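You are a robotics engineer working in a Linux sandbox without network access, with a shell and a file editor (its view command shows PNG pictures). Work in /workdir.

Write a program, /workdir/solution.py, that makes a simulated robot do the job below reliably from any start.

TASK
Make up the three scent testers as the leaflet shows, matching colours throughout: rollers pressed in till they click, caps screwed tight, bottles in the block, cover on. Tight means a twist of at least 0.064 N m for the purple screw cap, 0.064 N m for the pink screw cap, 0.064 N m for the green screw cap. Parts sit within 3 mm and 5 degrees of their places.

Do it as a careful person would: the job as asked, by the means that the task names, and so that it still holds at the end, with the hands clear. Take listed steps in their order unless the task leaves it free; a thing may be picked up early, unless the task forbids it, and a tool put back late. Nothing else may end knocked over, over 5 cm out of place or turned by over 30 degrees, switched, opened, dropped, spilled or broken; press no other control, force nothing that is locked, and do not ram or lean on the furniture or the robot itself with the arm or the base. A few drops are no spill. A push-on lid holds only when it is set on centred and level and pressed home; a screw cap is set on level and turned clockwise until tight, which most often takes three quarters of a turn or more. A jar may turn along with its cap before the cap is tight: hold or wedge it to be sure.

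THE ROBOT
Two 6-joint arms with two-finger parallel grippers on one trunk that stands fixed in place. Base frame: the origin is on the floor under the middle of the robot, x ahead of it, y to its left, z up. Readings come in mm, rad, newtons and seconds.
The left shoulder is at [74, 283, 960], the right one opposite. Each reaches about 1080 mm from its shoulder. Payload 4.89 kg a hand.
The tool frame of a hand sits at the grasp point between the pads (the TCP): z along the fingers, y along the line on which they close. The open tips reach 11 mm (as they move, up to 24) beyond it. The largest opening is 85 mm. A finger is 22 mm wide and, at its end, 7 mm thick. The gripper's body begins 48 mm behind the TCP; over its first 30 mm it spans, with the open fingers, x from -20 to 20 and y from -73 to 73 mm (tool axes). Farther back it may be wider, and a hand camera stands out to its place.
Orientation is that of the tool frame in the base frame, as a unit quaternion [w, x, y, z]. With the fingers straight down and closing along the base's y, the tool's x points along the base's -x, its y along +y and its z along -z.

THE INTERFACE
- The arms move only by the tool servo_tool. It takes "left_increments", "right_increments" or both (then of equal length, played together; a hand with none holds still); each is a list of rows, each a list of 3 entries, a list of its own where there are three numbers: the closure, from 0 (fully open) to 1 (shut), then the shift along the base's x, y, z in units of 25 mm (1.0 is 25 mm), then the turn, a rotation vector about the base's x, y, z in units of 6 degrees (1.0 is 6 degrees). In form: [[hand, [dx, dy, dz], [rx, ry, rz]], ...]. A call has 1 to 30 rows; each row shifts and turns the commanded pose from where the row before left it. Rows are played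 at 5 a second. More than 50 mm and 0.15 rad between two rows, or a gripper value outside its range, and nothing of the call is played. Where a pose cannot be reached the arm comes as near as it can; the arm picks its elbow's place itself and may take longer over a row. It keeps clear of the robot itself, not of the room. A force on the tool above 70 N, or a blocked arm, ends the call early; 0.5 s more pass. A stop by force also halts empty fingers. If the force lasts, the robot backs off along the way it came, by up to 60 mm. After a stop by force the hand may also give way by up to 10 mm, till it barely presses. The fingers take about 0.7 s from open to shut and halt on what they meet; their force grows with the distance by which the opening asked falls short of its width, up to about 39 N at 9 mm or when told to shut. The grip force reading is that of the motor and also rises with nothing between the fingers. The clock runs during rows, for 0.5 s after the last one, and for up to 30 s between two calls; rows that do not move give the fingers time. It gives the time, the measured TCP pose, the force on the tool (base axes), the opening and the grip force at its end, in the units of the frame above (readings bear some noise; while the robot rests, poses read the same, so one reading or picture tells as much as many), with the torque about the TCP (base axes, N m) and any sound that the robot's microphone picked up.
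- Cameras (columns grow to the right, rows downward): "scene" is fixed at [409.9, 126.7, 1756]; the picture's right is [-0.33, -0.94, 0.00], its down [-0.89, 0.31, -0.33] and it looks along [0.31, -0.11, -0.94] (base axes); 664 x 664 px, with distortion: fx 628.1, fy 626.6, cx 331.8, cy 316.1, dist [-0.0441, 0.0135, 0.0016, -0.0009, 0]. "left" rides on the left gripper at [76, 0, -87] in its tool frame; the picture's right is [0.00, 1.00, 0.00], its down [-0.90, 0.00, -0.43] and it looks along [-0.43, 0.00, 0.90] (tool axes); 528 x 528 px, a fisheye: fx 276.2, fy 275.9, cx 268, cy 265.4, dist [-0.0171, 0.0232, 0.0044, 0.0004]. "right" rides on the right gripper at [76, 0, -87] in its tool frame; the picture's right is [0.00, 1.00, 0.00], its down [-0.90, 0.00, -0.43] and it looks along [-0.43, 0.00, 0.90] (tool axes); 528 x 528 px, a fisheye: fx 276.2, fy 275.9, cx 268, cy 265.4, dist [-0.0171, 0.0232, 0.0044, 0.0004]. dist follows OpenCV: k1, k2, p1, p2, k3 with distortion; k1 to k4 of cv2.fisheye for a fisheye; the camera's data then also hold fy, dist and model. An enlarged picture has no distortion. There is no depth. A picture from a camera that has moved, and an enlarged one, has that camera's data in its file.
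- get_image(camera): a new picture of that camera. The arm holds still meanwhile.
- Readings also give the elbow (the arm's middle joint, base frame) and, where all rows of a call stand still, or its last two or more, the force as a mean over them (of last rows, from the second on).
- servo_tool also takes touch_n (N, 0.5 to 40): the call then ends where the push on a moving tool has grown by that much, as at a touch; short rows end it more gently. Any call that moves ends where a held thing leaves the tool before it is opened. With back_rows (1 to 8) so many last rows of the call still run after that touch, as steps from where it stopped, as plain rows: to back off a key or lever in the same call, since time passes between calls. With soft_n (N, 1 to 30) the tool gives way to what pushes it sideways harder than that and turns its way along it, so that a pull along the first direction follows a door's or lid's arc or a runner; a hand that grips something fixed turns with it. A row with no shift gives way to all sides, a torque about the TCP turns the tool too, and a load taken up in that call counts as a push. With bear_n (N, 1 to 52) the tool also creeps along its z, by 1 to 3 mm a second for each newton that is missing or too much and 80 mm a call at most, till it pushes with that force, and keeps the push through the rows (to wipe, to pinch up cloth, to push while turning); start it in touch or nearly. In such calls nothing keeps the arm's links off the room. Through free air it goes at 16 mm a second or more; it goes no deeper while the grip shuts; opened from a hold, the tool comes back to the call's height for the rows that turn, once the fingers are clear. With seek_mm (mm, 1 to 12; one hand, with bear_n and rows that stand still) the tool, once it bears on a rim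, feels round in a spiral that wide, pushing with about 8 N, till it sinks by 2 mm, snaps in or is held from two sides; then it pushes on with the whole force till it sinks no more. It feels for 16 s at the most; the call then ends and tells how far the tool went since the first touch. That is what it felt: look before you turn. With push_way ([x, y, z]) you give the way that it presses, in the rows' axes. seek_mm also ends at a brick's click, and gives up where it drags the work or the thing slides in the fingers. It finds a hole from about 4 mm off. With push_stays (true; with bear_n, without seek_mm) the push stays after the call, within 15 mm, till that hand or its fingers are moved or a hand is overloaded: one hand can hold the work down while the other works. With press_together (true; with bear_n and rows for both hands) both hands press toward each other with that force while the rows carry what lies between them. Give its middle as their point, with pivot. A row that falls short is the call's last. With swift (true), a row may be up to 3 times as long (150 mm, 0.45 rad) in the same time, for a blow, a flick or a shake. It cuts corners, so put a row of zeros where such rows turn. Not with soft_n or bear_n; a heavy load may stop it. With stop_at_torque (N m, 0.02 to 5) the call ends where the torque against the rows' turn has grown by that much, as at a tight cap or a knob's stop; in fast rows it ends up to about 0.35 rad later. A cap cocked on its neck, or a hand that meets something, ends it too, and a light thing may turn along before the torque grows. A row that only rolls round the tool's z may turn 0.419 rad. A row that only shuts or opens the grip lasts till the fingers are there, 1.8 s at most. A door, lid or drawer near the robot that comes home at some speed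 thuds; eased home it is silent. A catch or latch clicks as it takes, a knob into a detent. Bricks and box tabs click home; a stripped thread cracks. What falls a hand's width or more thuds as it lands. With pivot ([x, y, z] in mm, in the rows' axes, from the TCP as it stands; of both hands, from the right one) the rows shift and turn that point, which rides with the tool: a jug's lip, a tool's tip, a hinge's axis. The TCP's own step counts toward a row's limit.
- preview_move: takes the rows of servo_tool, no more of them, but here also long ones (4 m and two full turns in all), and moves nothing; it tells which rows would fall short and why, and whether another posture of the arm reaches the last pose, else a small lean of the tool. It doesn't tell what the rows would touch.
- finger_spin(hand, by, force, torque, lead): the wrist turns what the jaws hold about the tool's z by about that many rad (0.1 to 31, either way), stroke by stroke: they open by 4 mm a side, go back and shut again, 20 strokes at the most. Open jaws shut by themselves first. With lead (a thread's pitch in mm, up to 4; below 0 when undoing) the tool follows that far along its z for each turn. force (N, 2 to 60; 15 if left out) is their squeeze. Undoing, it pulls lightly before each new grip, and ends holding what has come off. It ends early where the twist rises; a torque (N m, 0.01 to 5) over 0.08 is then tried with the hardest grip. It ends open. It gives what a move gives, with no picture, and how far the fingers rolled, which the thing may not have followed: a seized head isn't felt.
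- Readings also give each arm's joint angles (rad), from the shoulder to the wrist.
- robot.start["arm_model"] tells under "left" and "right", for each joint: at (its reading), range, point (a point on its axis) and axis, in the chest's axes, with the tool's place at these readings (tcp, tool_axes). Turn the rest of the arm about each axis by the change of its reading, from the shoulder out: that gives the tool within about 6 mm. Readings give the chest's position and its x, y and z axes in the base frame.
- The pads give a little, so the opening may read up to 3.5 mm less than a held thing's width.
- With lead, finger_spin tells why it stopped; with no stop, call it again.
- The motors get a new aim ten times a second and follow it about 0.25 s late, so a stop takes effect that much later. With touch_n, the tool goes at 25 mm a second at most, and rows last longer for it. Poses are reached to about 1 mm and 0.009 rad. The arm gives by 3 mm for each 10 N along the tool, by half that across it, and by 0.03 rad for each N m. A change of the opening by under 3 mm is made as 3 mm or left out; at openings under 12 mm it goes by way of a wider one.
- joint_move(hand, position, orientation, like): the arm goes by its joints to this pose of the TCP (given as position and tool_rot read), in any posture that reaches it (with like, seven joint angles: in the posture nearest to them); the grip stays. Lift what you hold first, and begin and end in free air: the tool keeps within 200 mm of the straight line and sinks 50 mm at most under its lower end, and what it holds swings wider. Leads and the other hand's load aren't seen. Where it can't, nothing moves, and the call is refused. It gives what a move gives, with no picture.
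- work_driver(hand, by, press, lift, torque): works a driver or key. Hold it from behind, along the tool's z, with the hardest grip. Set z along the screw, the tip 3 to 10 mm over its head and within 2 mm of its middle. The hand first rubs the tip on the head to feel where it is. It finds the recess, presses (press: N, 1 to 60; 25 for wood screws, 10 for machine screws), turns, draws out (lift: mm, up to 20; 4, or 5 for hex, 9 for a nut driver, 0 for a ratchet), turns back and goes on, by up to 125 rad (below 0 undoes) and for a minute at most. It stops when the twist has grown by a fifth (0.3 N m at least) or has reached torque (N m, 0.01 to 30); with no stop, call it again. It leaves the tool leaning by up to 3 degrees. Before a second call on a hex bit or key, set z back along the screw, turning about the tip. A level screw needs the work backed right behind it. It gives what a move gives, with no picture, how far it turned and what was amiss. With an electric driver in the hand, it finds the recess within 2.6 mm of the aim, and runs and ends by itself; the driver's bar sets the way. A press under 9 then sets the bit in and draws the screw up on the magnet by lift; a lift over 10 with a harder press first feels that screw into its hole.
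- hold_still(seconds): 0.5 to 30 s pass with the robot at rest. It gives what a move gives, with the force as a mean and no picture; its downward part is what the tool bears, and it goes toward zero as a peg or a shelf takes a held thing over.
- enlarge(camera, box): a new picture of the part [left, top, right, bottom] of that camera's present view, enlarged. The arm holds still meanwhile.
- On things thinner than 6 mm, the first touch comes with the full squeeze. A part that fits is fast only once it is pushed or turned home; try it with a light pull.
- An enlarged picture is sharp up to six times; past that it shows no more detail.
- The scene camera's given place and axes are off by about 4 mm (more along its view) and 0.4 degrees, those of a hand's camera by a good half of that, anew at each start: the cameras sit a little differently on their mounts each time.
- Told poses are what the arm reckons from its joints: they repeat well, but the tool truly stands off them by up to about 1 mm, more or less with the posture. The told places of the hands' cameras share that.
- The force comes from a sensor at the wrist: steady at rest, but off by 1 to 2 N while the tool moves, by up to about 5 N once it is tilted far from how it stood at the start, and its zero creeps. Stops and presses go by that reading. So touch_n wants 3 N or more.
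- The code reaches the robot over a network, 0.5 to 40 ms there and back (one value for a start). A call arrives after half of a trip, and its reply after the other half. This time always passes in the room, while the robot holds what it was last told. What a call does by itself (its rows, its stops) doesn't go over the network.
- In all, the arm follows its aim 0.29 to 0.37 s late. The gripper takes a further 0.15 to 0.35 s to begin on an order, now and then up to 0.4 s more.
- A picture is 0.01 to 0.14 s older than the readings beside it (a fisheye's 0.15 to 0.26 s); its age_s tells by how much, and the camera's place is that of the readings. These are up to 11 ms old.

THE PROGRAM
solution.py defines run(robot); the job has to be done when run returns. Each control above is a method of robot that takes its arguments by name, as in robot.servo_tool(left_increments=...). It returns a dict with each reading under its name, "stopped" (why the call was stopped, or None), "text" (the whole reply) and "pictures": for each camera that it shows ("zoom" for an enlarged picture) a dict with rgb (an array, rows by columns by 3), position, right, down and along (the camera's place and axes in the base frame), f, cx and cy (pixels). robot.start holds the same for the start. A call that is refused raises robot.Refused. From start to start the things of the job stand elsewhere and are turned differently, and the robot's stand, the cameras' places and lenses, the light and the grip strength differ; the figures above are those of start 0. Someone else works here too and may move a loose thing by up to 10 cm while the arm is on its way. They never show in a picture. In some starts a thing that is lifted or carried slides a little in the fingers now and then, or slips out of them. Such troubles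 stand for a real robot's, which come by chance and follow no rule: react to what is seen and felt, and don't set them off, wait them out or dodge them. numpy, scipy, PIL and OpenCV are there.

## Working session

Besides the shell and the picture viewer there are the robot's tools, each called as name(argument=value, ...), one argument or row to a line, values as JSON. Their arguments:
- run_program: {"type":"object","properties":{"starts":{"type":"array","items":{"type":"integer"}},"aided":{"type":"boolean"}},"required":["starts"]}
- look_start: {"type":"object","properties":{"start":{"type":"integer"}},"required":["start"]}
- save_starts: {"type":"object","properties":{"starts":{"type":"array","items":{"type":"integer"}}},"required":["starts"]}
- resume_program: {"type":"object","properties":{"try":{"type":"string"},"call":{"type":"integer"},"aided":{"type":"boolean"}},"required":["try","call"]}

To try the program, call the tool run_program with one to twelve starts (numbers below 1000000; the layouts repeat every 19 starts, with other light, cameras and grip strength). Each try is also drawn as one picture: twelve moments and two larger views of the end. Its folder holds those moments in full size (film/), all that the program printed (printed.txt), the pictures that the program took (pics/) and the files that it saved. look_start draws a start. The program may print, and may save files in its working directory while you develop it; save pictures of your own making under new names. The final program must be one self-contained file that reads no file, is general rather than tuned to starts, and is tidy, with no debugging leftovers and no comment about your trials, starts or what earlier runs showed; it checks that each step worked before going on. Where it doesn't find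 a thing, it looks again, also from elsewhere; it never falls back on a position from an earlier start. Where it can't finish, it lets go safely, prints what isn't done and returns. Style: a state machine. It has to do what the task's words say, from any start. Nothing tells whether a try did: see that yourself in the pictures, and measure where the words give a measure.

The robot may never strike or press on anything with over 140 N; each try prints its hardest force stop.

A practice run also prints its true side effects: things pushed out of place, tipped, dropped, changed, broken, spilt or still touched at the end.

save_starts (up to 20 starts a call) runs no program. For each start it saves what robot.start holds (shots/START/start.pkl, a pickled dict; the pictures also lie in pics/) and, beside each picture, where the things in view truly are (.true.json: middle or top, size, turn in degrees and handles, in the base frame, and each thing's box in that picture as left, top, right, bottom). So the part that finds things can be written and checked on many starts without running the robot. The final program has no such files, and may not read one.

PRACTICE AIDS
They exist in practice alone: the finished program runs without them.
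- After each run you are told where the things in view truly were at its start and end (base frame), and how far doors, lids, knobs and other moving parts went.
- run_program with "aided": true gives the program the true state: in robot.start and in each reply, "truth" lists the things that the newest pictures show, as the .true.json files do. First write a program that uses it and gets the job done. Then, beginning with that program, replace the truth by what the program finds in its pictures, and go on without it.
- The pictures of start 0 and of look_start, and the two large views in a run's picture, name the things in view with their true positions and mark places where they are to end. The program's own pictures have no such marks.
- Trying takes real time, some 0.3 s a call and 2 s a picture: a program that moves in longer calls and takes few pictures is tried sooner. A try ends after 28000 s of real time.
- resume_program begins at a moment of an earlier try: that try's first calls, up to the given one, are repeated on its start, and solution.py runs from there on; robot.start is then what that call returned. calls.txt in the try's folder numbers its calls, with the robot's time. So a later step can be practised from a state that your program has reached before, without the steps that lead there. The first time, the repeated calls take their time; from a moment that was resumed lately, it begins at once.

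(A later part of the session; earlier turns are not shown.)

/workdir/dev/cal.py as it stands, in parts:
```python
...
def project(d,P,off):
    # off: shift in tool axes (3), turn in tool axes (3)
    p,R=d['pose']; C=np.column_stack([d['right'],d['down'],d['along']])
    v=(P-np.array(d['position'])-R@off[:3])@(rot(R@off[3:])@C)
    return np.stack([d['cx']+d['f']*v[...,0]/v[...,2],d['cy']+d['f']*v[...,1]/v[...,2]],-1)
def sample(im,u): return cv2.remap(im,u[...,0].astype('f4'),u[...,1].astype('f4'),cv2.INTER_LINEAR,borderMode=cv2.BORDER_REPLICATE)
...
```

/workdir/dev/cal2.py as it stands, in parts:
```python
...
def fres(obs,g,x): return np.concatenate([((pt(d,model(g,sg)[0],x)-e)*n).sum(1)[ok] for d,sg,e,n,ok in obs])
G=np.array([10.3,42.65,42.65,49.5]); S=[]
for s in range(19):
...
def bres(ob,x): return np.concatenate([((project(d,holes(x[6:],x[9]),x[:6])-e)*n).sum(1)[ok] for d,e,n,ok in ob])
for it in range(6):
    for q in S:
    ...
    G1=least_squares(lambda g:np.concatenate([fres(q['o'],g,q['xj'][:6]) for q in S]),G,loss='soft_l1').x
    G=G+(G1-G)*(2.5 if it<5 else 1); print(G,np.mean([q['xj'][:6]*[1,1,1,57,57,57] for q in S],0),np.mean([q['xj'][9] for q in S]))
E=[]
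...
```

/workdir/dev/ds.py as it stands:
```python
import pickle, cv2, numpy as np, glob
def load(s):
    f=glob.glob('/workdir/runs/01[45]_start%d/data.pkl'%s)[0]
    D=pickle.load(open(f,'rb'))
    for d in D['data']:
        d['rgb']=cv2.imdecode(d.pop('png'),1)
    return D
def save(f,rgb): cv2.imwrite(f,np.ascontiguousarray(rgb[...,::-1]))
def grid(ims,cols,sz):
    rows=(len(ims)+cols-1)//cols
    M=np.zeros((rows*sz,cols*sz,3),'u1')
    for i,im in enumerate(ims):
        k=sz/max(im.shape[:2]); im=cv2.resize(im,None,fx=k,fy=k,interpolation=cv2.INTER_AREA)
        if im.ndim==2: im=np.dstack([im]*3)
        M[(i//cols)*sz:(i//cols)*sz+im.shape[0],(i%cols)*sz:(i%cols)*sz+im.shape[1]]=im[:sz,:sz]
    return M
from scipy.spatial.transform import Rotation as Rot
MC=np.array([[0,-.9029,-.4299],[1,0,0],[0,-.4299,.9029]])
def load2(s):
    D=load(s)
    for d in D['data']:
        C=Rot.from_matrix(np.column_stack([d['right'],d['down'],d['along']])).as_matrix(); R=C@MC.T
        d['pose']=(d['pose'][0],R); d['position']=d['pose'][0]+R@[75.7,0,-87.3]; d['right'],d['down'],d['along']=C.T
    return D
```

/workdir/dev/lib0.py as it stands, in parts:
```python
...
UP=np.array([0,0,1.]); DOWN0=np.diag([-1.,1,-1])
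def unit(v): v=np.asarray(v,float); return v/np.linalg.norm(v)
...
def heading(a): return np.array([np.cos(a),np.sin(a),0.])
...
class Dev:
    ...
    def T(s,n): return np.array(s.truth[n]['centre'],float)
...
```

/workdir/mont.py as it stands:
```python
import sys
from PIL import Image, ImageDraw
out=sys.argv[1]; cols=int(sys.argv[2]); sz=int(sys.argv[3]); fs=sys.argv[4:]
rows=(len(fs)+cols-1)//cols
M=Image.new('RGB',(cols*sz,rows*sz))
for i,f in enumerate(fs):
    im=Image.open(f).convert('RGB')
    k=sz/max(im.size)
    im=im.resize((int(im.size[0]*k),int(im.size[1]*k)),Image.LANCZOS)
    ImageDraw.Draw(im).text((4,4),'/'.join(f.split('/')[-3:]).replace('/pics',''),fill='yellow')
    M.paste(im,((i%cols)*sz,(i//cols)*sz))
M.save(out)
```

```bash
cd /workdir/dev; sed -i 's/for it in range(6):/for it in range(12):/; s/G=G+(G1-G)\*(2.5 if it<5 else 1);/G=G1;/; s/G=np.array(\[10.3,42.65,42.65,49.5\])/G=np.array([10.0,42.65,42.7,49.3])/' cal2.py; python3 cal2.py | sed -n '1p;6p;12p;$p'
cat > col2.py <<'EOF'
from cal import *
X=pickle.load(open('cal2.pkl','rb'))
def feat(rgb):
    l=np.log(rgb.astype('f4')+8); return np.stack([l[...,0]-l[...,1],l[...,1]-l[...,2],l.mean(-1)],-1)
rng=np.random.default_rng(0)
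OUT=[]
for s in range(19):
    D=load2(s); T=D['truth']
    for d in D['data']:
        if 'dist' in d or d['tag']=='finger': continue
        x=X[s,d['hand']][1]; F=feat(cv2.GaussianBlur(d['rgb'],(0,0),.8)); cam=d['position']
        m=(F[...,0]>.1)&(F[...,2]>4.2)&(F[...,1]>0)&(F[...,1]<F[...,0]*1.5); ref=np.median(F[m],0)
        def add(name,P):
            u=project(d,np.atleast_2d(P),x[:6]); u=u[(u.min(1)>2)&(u.max(1)<525)]
            if len(u):
                for f in sample(F,u[None])[0]: OUT.append((name,s,*f,*ref))
        def side(c,a,r,s0,s1,n=12,spread=.9):
            e1=unit(np.cross(a,cam-c)); e2=np.cross(e1,a); t=rng.uniform(-spread,spread,n)[:,None]
            return c+a*rng.uniform(s0,s1,n)[:,None]+r*(np.cos(t)*e2+np.sin(t)*e1)
        K=np.array([x[6],x[7],780]); h=heading(x[8]); n=np.cross(UP,h)
        add('wood',K+h*rng.uniform(-60,60,12)[:,None]+n*18)
        for k,c in enumerate(('purple','pink','green')):
            add(c+' strip',K+h*(42*(k-1)+rng.uniform(-12,12,6))[:,None]-n*19.3)
            t=T[c+' screw cap']; add(c+' cap',side(np.array(t['centre'])+[0,0,.5],heading(D2(t['yaw'])) if 0 else heading(np.radians(t['yaw'])),11.5,-11,11))
            t=T[c+' roller']; a=heading(np.radians(t['yaw'])); add(c+' roller',side(np.array(t['centre'])+[0,0,.5],a,7,0,4,6,.6))
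            if a@unit(cam-t['centre'])<.3: add('stem',side(np.array(t['centre'])+[0,0,1],a,5.5,-9,-7,4,.4))
            t=T[c+' tester bottle']; c0=np.array(t['centre'])
            if unit(cam-c0)[2]<.92: add(c+' label',side(c0,UP,12.5,-22,-4))
            add('glass',side(c0,UP,8.3,18,27,6))
            for q in range(3): add('table',c0*[1,1,0]+[0,0,750]+heading(rng.uniform(0,7))*rng.uniform(30,60))
        t=T['clear cover']; h=heading(np.radians(t['yaw'])); add('cover',np.array(t['centre'])+[0,0,39]+h*rng.uniform(-60,60,12)[:,None]+np.cross(UP,h)*rng.uniform(-22,22,12)[:,None])
pickle.dump(OUT,open('col.pkl','wb'))
EOF
python3 col2.py; cat > col3.py <<'EOF'
import pickle,numpy as np,cv2
O=pickle.load(open('col.pkl','rb')); N=np.array([o[0] for o in O]); V=np.array([o[2:] for o in O])
cols={'table':(90,120,200),'wood':(0,220,255),'purple strip':(255,150,200),'pink strip':(220,200,255),'green strip':(150,255,150),'purple cap':(255,0,130),'pink cap':(200,0,255),'green cap':(0,200,0),'purple roller':(255,80,0),'pink roller':(0,0,255),'green roller':(150,200,0),'purple label':(130,0,70),'pink label':(90,0,150),'green label':(0,100,0),'stem':(255,255,255),'glass':(0,90,130),'cover':(150,150,150)}
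def plot(x,y,xr,yr,W=900):
    im=np.zeros((W,W,3),'u1'); X=((x-xr[0])/(xr[1]-xr[0])*W).astype(int); Y=(W-(y-yr[0])/(yr[1]-yr[0])*W).astype(int)
    for g in np.arange(-2,2,.2):
        a=int((g-xr[0])/(xr[1]-xr[0])*W); cv2.line(im,(a,0),(a,W),(40,40,40)); cv2.putText(im,'%.1f'%g,(a,W-4),0,.4,(255,255,255))
        a=int(W-(g-yr[0])/(yr[1]-yr[0])*W); cv2.line(im,(0,a),(W,a),(40,40,40)); cv2.putText(im,'%.1f'%g,(0,a),0,.4,(255,255,255))
    for i in np.random.permutation(len(x)): cv2.circle(im,(X[i],Y[i]),1,cols[N[i]],-1)
    return im
a=plot(V[:,0],V[:,1],(-1.1,1.3),(-.9,.9)); b=plot(V[:,0]-.5*V[:,3],V[:,1]-V[:,4],(-1.3,1.1),(-1.1,.7))
cv2.imwrite('/tmp/a.png',np.hstack([a,b]))
np.set_printoptions(precision=2,suppress=True,linewidth=200)
for n in cols:
    v=V[N==n]; print('%-14s'%n,len(v),'a',np.percentile(v[:,0],[5,50,95]),'b',np.percentile(v[:,1],[5,50,95]),'da',np.percentile(v[:,0]-v[:,3],[5,50,95]),'db',np.percentile(v[:,1]-v[:,4],[5,50,95]),'dl',np.percentile(v[:,2]-v[:,5],[5,50,95]))
EOF
python3 col3.py
```

```text
[ 9.93 42.63 42.72 49.28] [-0.16 -0.26  0.08 -0.04 -0.01  0.02] 12.96047438150191
[ 9.88 42.64 42.72 49.27] [-0.18 -0.26  0.04 -0.04 -0.    0.02] 12.961879080376354
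[ 9.84 42.66 42.71 49.27] [-0.2  -0.26 -0.   -0.04  0.    0.02] 12.963399433255537
[-0.   -0.    0.01 -0.01  0.03 -0.01] [0.01 0.06 0.06 0.14 0.17 0.31]
table          835 a [0.18 0.38 0.52] b [0.16 0.25 0.43] da [-0.15  0.01  0.16] db [-0.07  0.01  0.19] dl [-1.19 -0.03  0.18]
wood           2752 a [0.08 0.15 0.24] b [0.27 0.39 0.5 ] da [-0.25 -0.19 -0.13] db [0.05 0.15 0.24] dl [0.08 0.2  0.32]
purple strip   1361 a [0.19 0.28 0.36] b [-0.58 -0.46 -0.28] da [-0.13 -0.08 -0.  ] db [-0.83 -0.7  -0.49] dl [-0.02  0.12  0.22]
pink strip     1390 a [0.21 0.36 0.5 ] b [-0.19 -0.12 -0.04] da [-0.08  0.01  0.08] db [-0.43 -0.37 -0.27] dl [0.22 0.33 0.42]
green strip    1380 a [-0.71 -0.56 -0.3 ] b [0.36 0.5  0.61] da [-1.11 -0.9  -0.64] db [0.14 0.26 0.35] dl [-0.33 -0.15  0.02]
purple cap     563 a [0.13 0.32 0.53] b [-0.64 -0.49 -0.1 ] da [-0.16  0.03  0.19] db [-0.87 -0.72 -0.34] dl [-1.06 -0.11  0.25]
pink cap       642 a [0.18 0.42 0.81] b [-0.2  -0.12  0.22] da [-0.13  0.1   0.48] db [-0.42 -0.35 -0.04] dl [-1.61  0.16  0.39]
green cap      1152 a [-0.78 -0.62 -0.15] b [0.27 0.59 0.75] da [-1.13 -0.94 -0.49] db [0.02 0.35 0.51] dl [-1.21 -0.42  0.15]
purple roller  466 a [0.12 0.32 0.51] b [-0.62 -0.47  0.24] da [-0.19 -0.01  0.17] db [-0.86 -0.72  0.  ] dl [-1.67 -0.09  0.24]
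pink roller    414 a [0.21 0.39 0.69] b [-0.19 -0.12 -0.03] da [-0.09  0.07  0.32] db [-0.42 -0.35 -0.25] dl [-0.16  0.22  0.45]
green roller   426 a [-0.73 -0.53 -0.19] b [0.23 0.5  0.68] da [-1.08 -0.83 -0.51] db [0.   0.27 0.48] dl [-0.98 -0.29  0.15]
purple label   788 a [0.22 0.54 0.77] b [-0.68 -0.51  0.02] da [-0.16  0.18  0.4 ] db [-0.92 -0.75 -0.23] dl [-1.33 -0.79 -0.09]
pink label     671 a [0.22 0.82 1.04] b [-0.23 -0.06  0.22] da [-0.19  0.43  0.68] db [-0.44 -0.32 -0.03] dl [-1.55 -0.55 -0.01]
green label    742 a [-0.62 -0.36  0.27] b [0.34 0.78 0.95] da [-1.   -0.7  -0.09] db [0.09 0.52 0.69] dl [-1.66 -1.23 -0.52]
stem           663 a [-0.03  0.02  0.14] b [0.01 0.05 0.16] da [-0.4  -0.3  -0.16] db [-0.23 -0.18 -0.06] dl [-0.07  0.46  0.64]
glass          1174 a [0.25 0.62 0.87] b [0.12 0.53 0.78] da [-0.11  0.28  0.5 ] db [-0.13  0.28  0.52] dl [-1.8  -1.26 -0.64]
cover          412 a [0.1  0.16 0.22] b [0.09 0.14 0.2 ] da [-0.26 -0.2  -0.13] db [-0.13 -0.11 -0.09] dl [-0.06  0.03  0.15]
```

View /tmp/a.png

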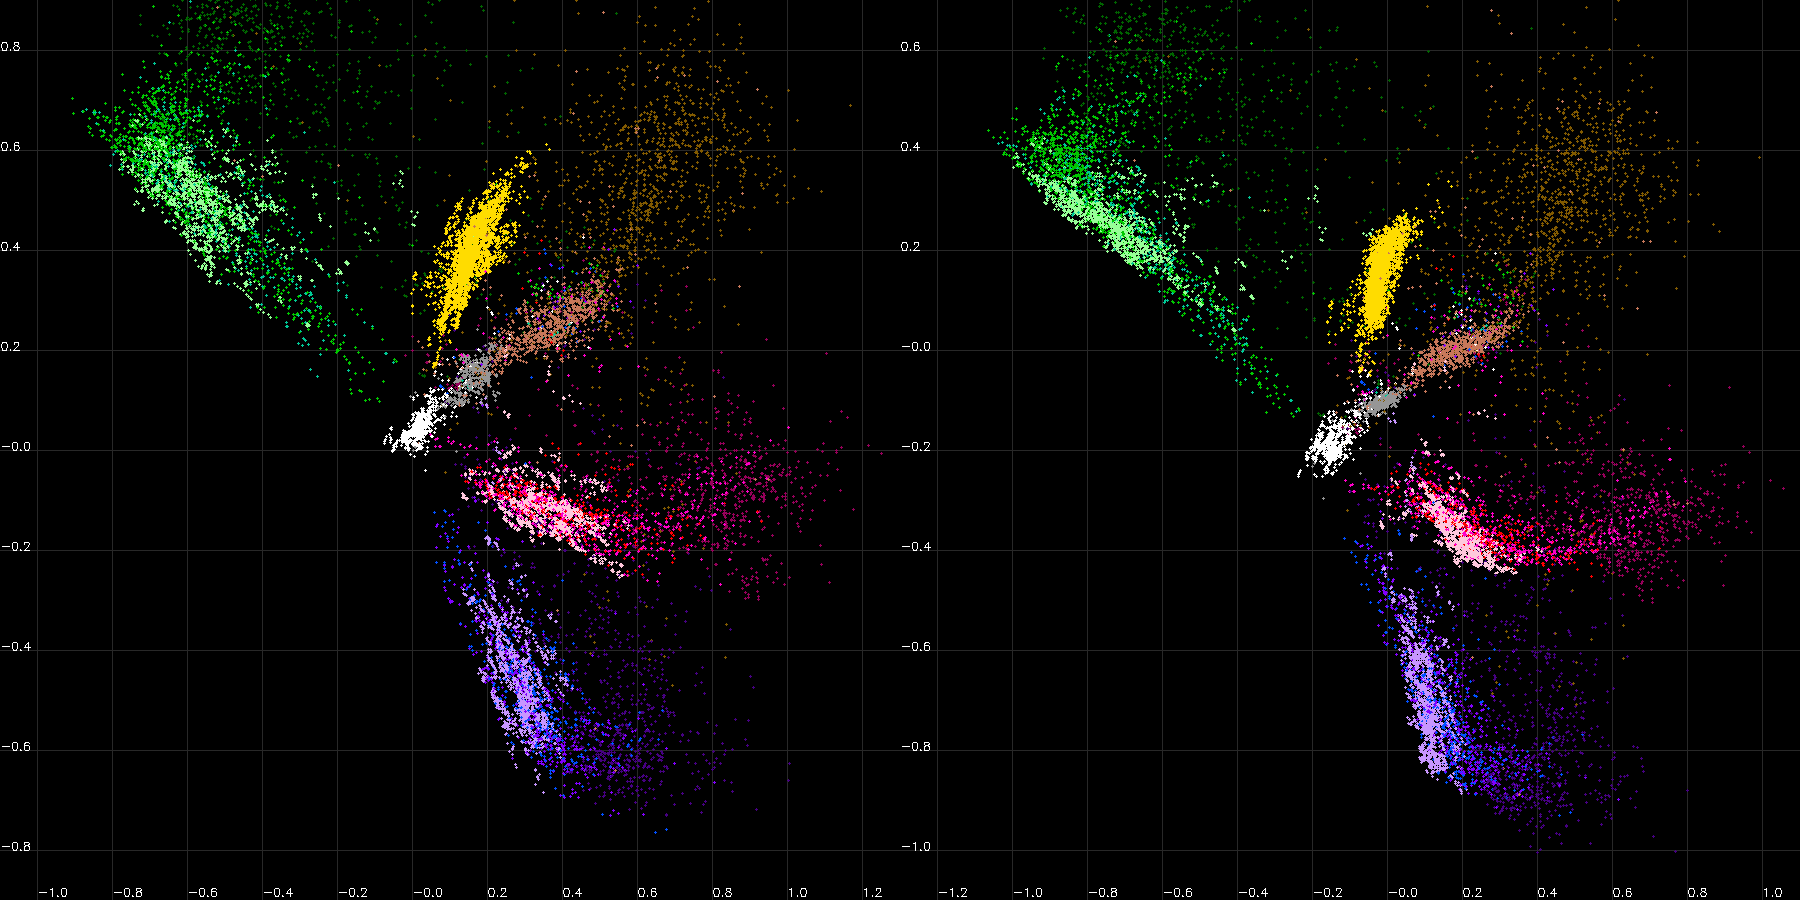

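```bash
cd /workdir; ls runs/004_start0/pics runs/005_start0/pics runs/006_start0/pics runs/011_start0/pics runs/012_start0/pics | grep -v json | tr '\n' ' '; python3 mont.py /tmp/a.png 6 320 $(ls runs/004_start0/pics/*zoom.png | head -8) $(ls runs/005_start0/pics/*zoom.png | head -8) $(ls runs/006_start0/pics/*zoom.png | head -8)
```

```text
runs/004_start0/pics: 000_left.png 000_right.png 000_scene.png 021_zoom.png 027_zoom.png 032_zoom.png 045_zoom.png 051_zoom.png 057_zoom.png 070_zoom.png 076_zoom.png 082_zoom.png 094_zoom.png  runs/005_start0/pics: 089_right.png 090_scene.png 097_zoom.png 100_zoom.png 111_zoom.png 114_zoom.png 117_zoom.png 125_zoom.png 129_zoom.png 130_scene.png 135_zoom.png 141_zoom.png 147_zoom.png 152_zoom.png 157_zoom.png  runs/006_start0/pics: 154_right.png 169_zoom.png 175_zoom.png 181_scene.png 187_zoom.png 190_zoom.png 198_zoom.png 200_zoom.png 210_zoom.png 213_zoom.png 228_zoom.png 232_zoom.png 238_zoom.png  runs/011_start0/pics: 320_right.png 321_left.png 324_scene.png 329_zoom.png 331_zoom.png 333_zoom.png 335_zoom.png 337_zoom.png 339_zoom.png 341_zoom.png 343_zoom.png 346_zoom.png 348_zoom.png 350_zoom.png 352_zoom.png 354_zoom.png 356_zoom.png 358_zoom.png 360_zoom.png 362_zoom.png 364_zoom.png  runs/012_start0/pics: 090_scene.png 094_zoom.png 102_left.png 108_left.png 109_zoom.png 111_left.png 130_left.png 153_zoom.png 162_left.png 181_zoom.png 189_zoom.png 196_zoom.png 
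```

View /tmp/a.png

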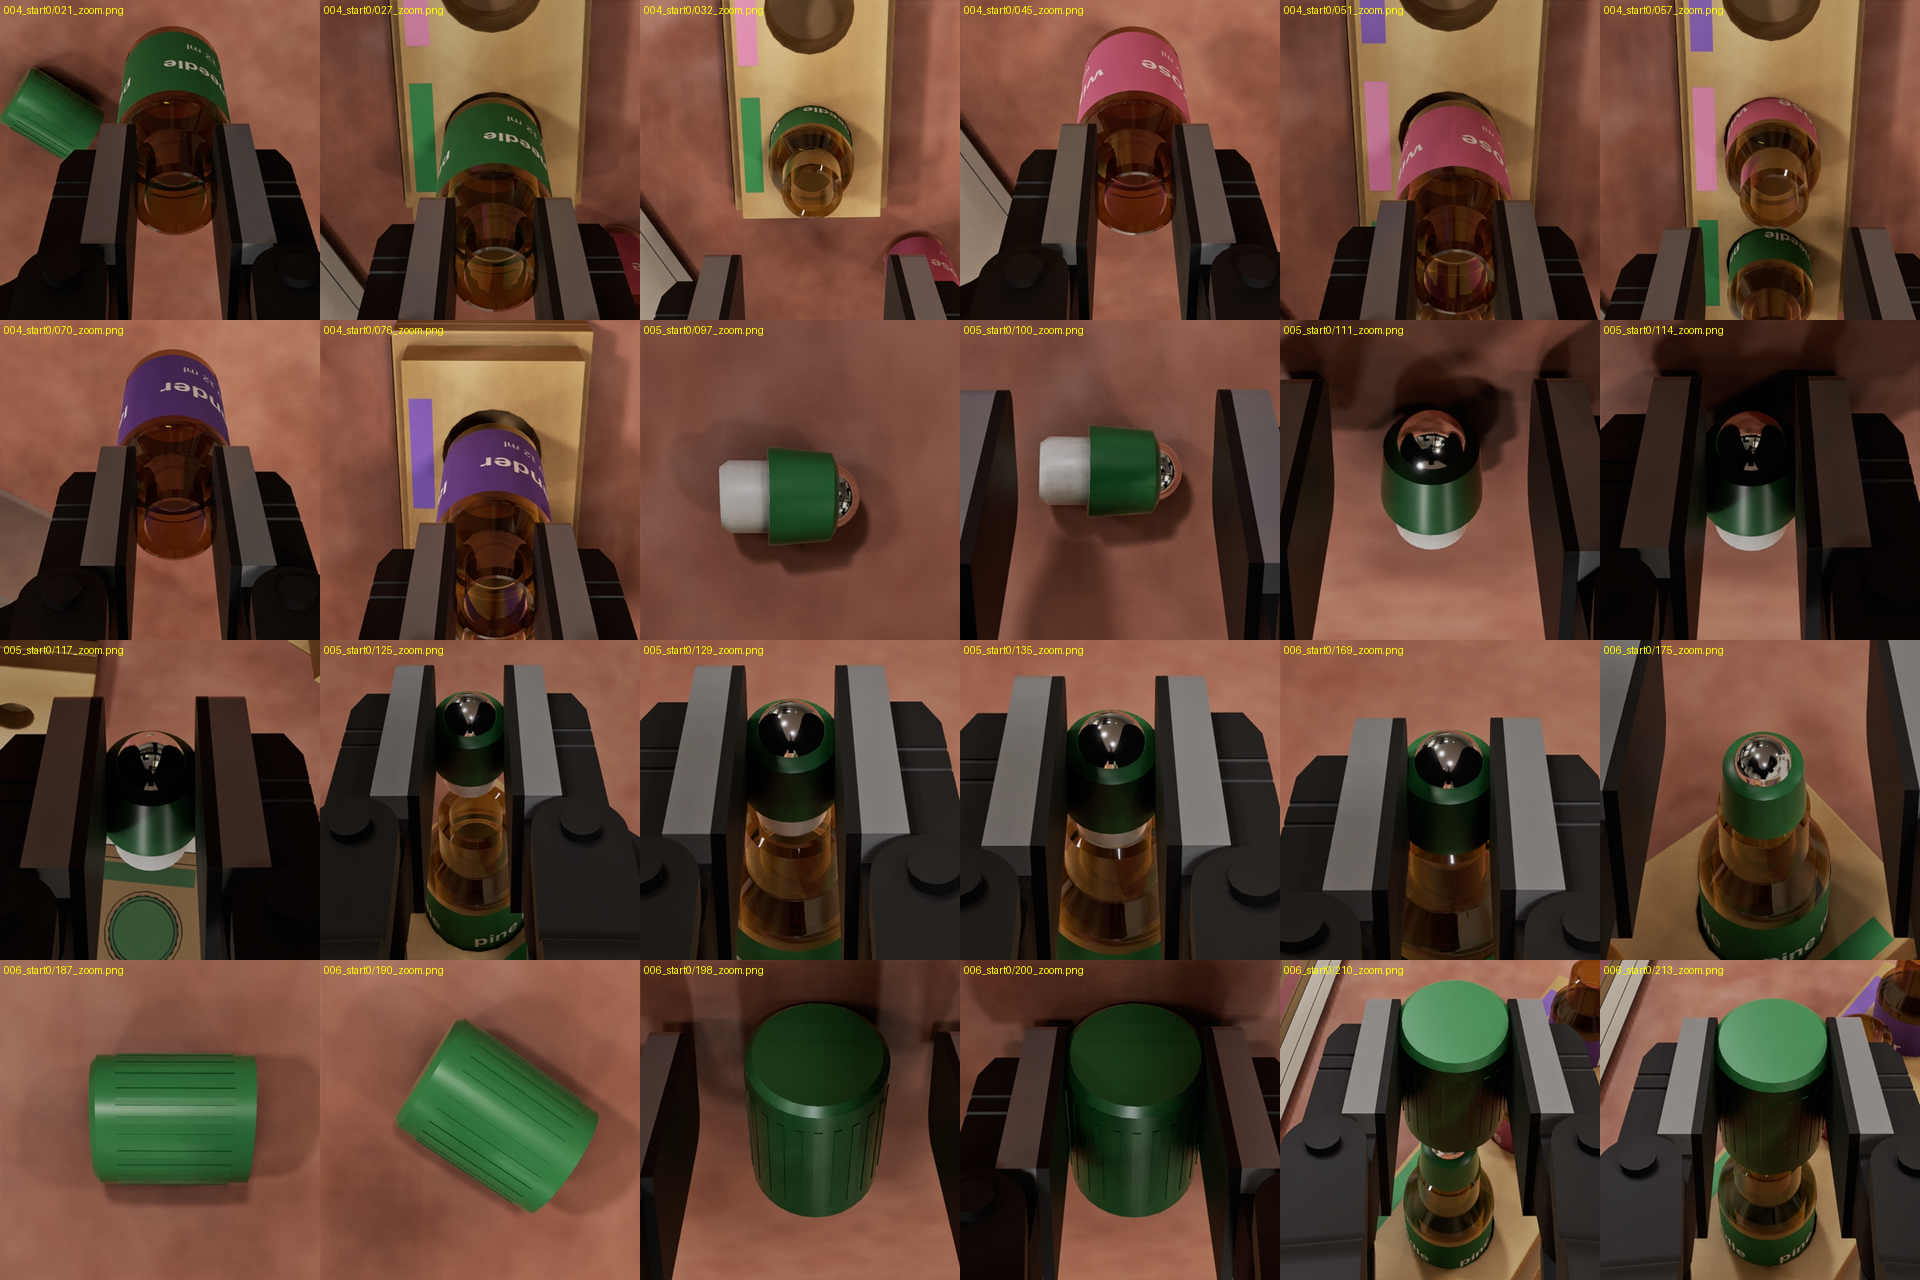

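```bash
cd /workdir/dev; cat e4.py e5.py; echo; cat e10.py | head -50; cut -c1-170 ../runs/005_start0/printed.txt | head -40
```

```text
def extra(r): 
    return [l for l in r['text'].split('\n') if not any(l.startswith(k) for k in ('clock','left_','right_','chest','left joints','right joints'))]
def run(robot):
    d=Dev(robot); h='right'; name='green'
    d.pic('right')
    B=np.array([790,82,787.])
    for i in range(16):
        r=d.rows(h,[d.row(h,(0,0,-1.5)),d.row(h),d.row(h)]); d.show(h,'push'); print(extra(r))
        if r[h+'_force'][2]>45 or 'click' in r['text']: print(list(r.keys())); break
    d.rows(h,[d.row(h,(0,0,-1.5)),d.row(h),d.row(h)]); d.show(h,'push')
    d.zoom(h,B+[0,0,35],88);  d.pt(name+' roller',name+' tester bottle')
    d.rows(h,[d.row(h,(0,0,3))]*4); d.show(h,'back')
    d.jaw(h,30); d.rel(h,[0,0,25]); d.zoom(h,B+[0,0,35],88);  d.pt(name+' roller',name+' tester bottle','tester block')
    d.rel(h,[0,-50,80]); d.go(h,[600,-250,980],tool(np.pi))
    h='left'; d.pic('scene')
    P=d.T(name+' screw cap'); az=D(d.truth[name+' screw cap']['yaw']+180); n=heading(az)
    d.jaw(h,40); al=D(18); L=24.
    R=tool(az,-al)
    G=P+n*(-7+11*np.cos(al)+L*np.sin(al)); G[2]=752+11*np.sin(al)+L*np.cos(al)
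    d.go(h,P+[0,0,140]-heading(az-np.pi/2)*76,tool(az-np.pi/2)); d.rel(h,[0,0,-70]); d.zoom(h,P,100)
    d.go(h,P+[0,0,70]-heading(az-np.pi/2+.6)*40,tool(az-np.pi/2+.6)); d.zoom(h,P,100)
    d.go(h,G+[0,0,90],R)
    d.go(h,G+[0,0,10],R); d.go(h,G,step=3); d.zoom(h,P,110); d.jaw(h,0); d.zoom(h,P,110); d.show(h,'grip')
    p0,R0=d.pose(h); loc=R0.T@(P+[0,0,0.4]-p0); print('loc',loc)
    d.rel(h,[0,0,120]); d.pt(name+' screw cap')
    R2=tool(D(-85),D(72)); Q=np.array([B[0],B[1],832+15.5])-R2@loc
    d.go(h,Q+[-50,50,100],R2); d.go(h,Q+[0,0,40]); d.go(h,Q+[0,0,10]); d.zoom(h,B+[0,0,55],130); d.pt(name+' screw cap',name+' tester bottle')
    d.go(h,Q+[0,0,-8],step=2); d.zoom(h,B+[0,0,45],130); d.pt(name+' screw cap',name+' tester bottle'); d.show(h)
    for i in range(20):
        r=d.rows(h,[d.row(h,(0,0,-1.5)),d.row(h),d.row(h)]); d.show(h,'push'); print(extra(r))
        if r[h+'_force'][2]>6: break
    d.zoom(h,B+[0,0,35],130); d.pt(name+' screw cap',name+' tester bottle')
    d.jaw(h,40); d.rel(h,[0,0,40]); d.zoom(h,B+[0,0,35],130); d.pt(name+' screw cap',name+' tester bottle')
    d.rel(h,[0,0,60]); d.go(h,[B[0],B[1],900],tool(D(149)));d.zoom(h,B+[0,0,35],130); d.pt(name+' screw cap',name+' tester bottle')
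def run(robot):
    d=Dev(robot); h='right'; name='green'
    B=np.array([790,82,787.])
    for i in range(16):
        r=d.rows(h,[d.row(h,(0,0,-1)),d.row(h),d.row(h)]); d.show(h,'push')
    d.pic(h); d.pt(name+' roller',name+' tester bottle')
    d.rows(h,[d.row(h,(0,0,2))]*4); d.show(h,'back')
    d.rel(h,[0,0,6]); d.show(h,'pull'); d.pic(h); d.pt(name+' roller',name+' tester bottle')
    d.rel(h,[0,0,-6]); d.show(h,'down')
    d.jaw(h,30); d.rel(h,[0,0,60]); d.jaw(h,0)
    d.go(h,[790,82,900],tool(D(180))); d.go(h,[790,82,860]); d.pic(h); d.pt(name+' roller',name+' tester bottle')
    for i in range(16):
        r=d.rows(h,[d.row(h,(0,0,-1.2)),d.row(h),d.row(h)]); d.show(h,'push')
    d.pic(h); d.pt(name+' roller',name+' tester bottle')
    d.rows(h,[d.row(h,(0,0,4))]*8); d.show(h,'back'); d.pic(h); d.pt(name+' roller',name+' tester bottle')

def run(robot):
    d=Dev(robot); h='left'; g='right'
    d.pic('scene')
    C=d.T('clear cover'); K=d.T('tester block')
    d.jaw(h,85); R=tool(D(117))
    d.go(h,[C[0],C[1],900],R); d.zoom(h,C,300); d.go(h,[C[0],C[1],828]); d.jaw(h,0); d.show(h)
    d.rel(h,[0,0,110]); d.pic(h); d.pt('clear cover')
    d.go(h,[K[0],K[1],938],tool(D(59))); d.go(h,[K[0],K[1],870]); d.pic(h); d.zoom(h,K+heading(D(59))*70,150); d.pt('clear cover')
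    d.go(h,[K[0],K[1],835],step=2,touch_n=4); d.show(h); d.pic(h); d.pt('clear cover')
    for i in range(8):
        r=d.rows(h,[d.row(h,(0,0,-2)),d.row(h),d.row(h)]); d.show(h,'push')
    d.rows(h,[d.row(h,(0,0,4))]*4)
    d.jaw(h,75); d.rel(h,[0,0,40]); d.jaw(h,0); d.rel(h,[0,0,-20]); d.pic(h); d.pt('clear cover')
    for i in range(14):
        r=d.rows(h,[d.row(h,(0,0,-2)),d.row(h),d.row(h)]); d.show(h,'push')
        if r[h+'_force'][2]>45: break
    d.rel(h,[0,0,70]); d.jaw(h,85); d.go(h,[K[0],K[1],920],tool(D(149))); d.zoom(h,K,250); d.pt('clear cover')
    d.go(h,[K[0],K[1],920],tool(D(59))); d.go(h,[K[0],K[1],846]); d.jaw(h,0); d.rel(h,[0,0,8]); d.show(h); d.pic(h); d.pt('clear cover','tester block'); d.rel(h,[0,0,-8]); d.jaw(h,85); d.rel(h,[0,0,100])
    # pictures of the right hand
    d.go(h,[600,330,1000],tool(D(-90),D(62)))
    for az,w in ((0+15,85),(15,25),(90,25)):
        d.jaw(g,w); d.go(g,[600,-130,930],tool(D(az)+np.pi) if az==15 else tool(D(az)))
        if az==15: d.go(g,[600,-130,930],tool(np.pi))
        d.go(h,[600,280,1000],tool(D(-90),D(80))); d.zoom(h,[600,-130,1020],220)
jaw 28 28.1 0.0
   resid [-0.1   0.09  0.5 ] [ 0.0003 -0.0003 -0.0006]
   resid [0.02 0.16 0.4 ] [ 0.      0.     -0.0005]
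   resid [-0.29 -0.4  -0.9 ] [-0.0018 -0.001   0.0004]
   resid [ 0.2 -0.6 -0.6] [-0.0013 -0.0014  0.0004]
   resid [ 0.1  -0.81 -0.6 ] [ 0.0021 -0.0025  0.0018]
   resid [ 0.4   0.19 -0.4 ] [-0.0044  0.0014  0.0026]
   resid [ 0.3  -0.01 -0.  ] [-0.002  -0.0001 -0.0003]
jaw 0 13.7 38.6
grip 106.6 [678.6, -75.4, 777.5] F [0.4, 0.0, 0.3] T [-0.01, 0.06, 0.03] w 13.7 38.6
loc [-6.87170187  0.41278155 23.95348252]
   resid [ 0.4  0.3 -0.3] [0. 0. 0.]
   truth green roller [693.0, -72.0, 858.0] 174.0 95 [849.0, 866.0]
{'az': np.float64(0.15524946738772183), 'elbow': np.float64(0.7228400565950727), 'c': np.float64(0.7499300098711209), 'roll': np.float64(0.9519981821662453), 'w1': array(
   resid [-0.06  1.2  -0.69] [ 0.     -0.0003 -0.0001]
   resid [ 0.04 -0.9  -0.29] [ 0.0004 -0.0022 -0.0017]
   resid [-0.56  0.3   0.11] [-0.0005  0.0077  0.0041]
   truth green roller [789.0, 82.0, 842.0] -69.0 1 [830.0, 854.0]
   truth green tester bottle [790.0, 82.0, 787.0] -92.0 0 [758.0, 816.0]
   resid [-0.26  0.2   0.41] [-0.0004  0.0022  0.0017]
   truth green roller [790.0, 82.0, 829.0] -69.0 1 [817.0, 841.0]
   truth green tester bottle [790.0, 82.0, 787.0] -92.0 0 [758.0, 816.0]
 120.6 [797.0, 61.8, 843.4] F [-3.2, -0.5, -0.6] T [0.08, -0.1, -0.34] w 13.7 39.4
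push 121.8 [797.0, 61.8, 843.3] F [-3.4, -0.5, -0.5] T [0.06, -0.1, -0.37] w 13.7 38.3
push 123.0 [796.9, 61.8, 842.0] F [-3.2, -0.6, -0.1] T [0.01, -0.12, -0.35] w 13.7 38.1
push 124.3 [796.9, 62.0, 841.1] F [-3.7, -1.2, -0.5] T [0.09, -0.11, -0.44] w 13.7 39.1
push 125.5 [797.1, 62.1, 840.0] F [-3.6, -0.7, -0.3] T [0.06, -0.13, -0.4] w 13.7 38.6
   truth green roller [790.0, 82.0, 826.0] -69.0 1 [814.0, 838.0]
   truth green tester bottle [790.0, 82.0, 787.0] -92.0 0 [758.0, 816.0]
push 126.7 [797.0, 61.9, 839.0] F [-3.9, -1.0, -0.3] T [0.07, -0.14, -0.46] w 13.7 38.6
push 127.9 [797.1, 62.0, 837.7] F [-3.9, -1.0, -0.3] T [0.08, -0.15, -0.47] w 13.7 38.8
push 129.1 [797.1, 61.9, 837.0] F [-3.6, -0.8, -0.5] T [0.09, -0.12, -0.42] w 13.7 38.4
push 130.4 [797.0, 62.0, 835.9] F [-3.5, -0.8, -0.4] T [0.08, -0.13, -0.41] w 13.7 38.3
   truth green roller [789.0, 82.0, 822.0] -69.0 1 [810.0, 834.0]
   truth green tester bottle [790.0, 82.0, 787.0] -92.0 0 [758.0, 816.0]
push 131.6 [796.8, 61.9, 834.9] F [-3.5, -0.6, 0.5] T [0.07, -0.14, -0.42] w 13.7 38.9
push 132.8 [796.9, 62.1, 834.8] F [-2.9, -0.3, 2.9] T [0.13, -0.08, -0.33] w 13.7 38.6
push 134.0 [797.1, 62.1, 834.7] F [-3.4, -1.0, 4.4] T [0.21, -0.07, -0.39] w 13.7 38.1
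push 135.2 [797.1, 61.4, 834.6] F [-3.3, -0.4, 6.5] T [0.24, -0.07, -0.37] w 13.7 38.8
   truth green roller [790.0, 81.0, 821.0] -69.0 1 [809.0, 833.0]
```

```bash
cd /workdir/dev; cat > haze.py <<'EOF'
from ds import *
ims=[]
for s in (1,5,7,8,14,17):
    D=load(s); z=[d['rgb'] for d in D['data'] if d['tag']=='surveyzoom']
    for rgb in (z[0],):
        f=cv2.GaussianBlur(rgb.astype('f4'),(0,0),1); l=np.log(f+8); a=l[...,0]-l[...,1]-.02; b=l[...,1]-l[...,2]-.04
        t=(a>.08)&(b>.3*a)&(b<1.2*a)&(f[...,0]>80); sat=a+.6*b; d=f[...,0]**2.2-f[...,2]**2.2
        sr=np.median(sat[t]); dr=np.median(d[t])
        g=lambda x:np.clip(x*160,0,255).astype('u1')
        k=np.ones((25,25),'u1'); sm=cv2.resize(sat,(132,132),interpolation=cv2.INTER_AREA); loc=cv2.morphologyEx(cv2.morphologyEx(np.clip(sm,0,1.2*sr),cv2.MORPH_OPEN,np.ones((5,5),'u1')),cv2.MORPH_CLOSE,k); loc=cv2.resize(cv2.blur(loc,(9,9)),(528,528))
        ims+=[rgb,g(sat/sr),g(d/dr),g(sat/np.maximum(loc,.1))]
save('/tmp/a.png',grid([i[208:] for i in ims],4,480)[np.concatenate([np.arange(k*480,k*480+290) for k in range(6)])])
EOF
python3 haze.py
```

```text
(no output)
```

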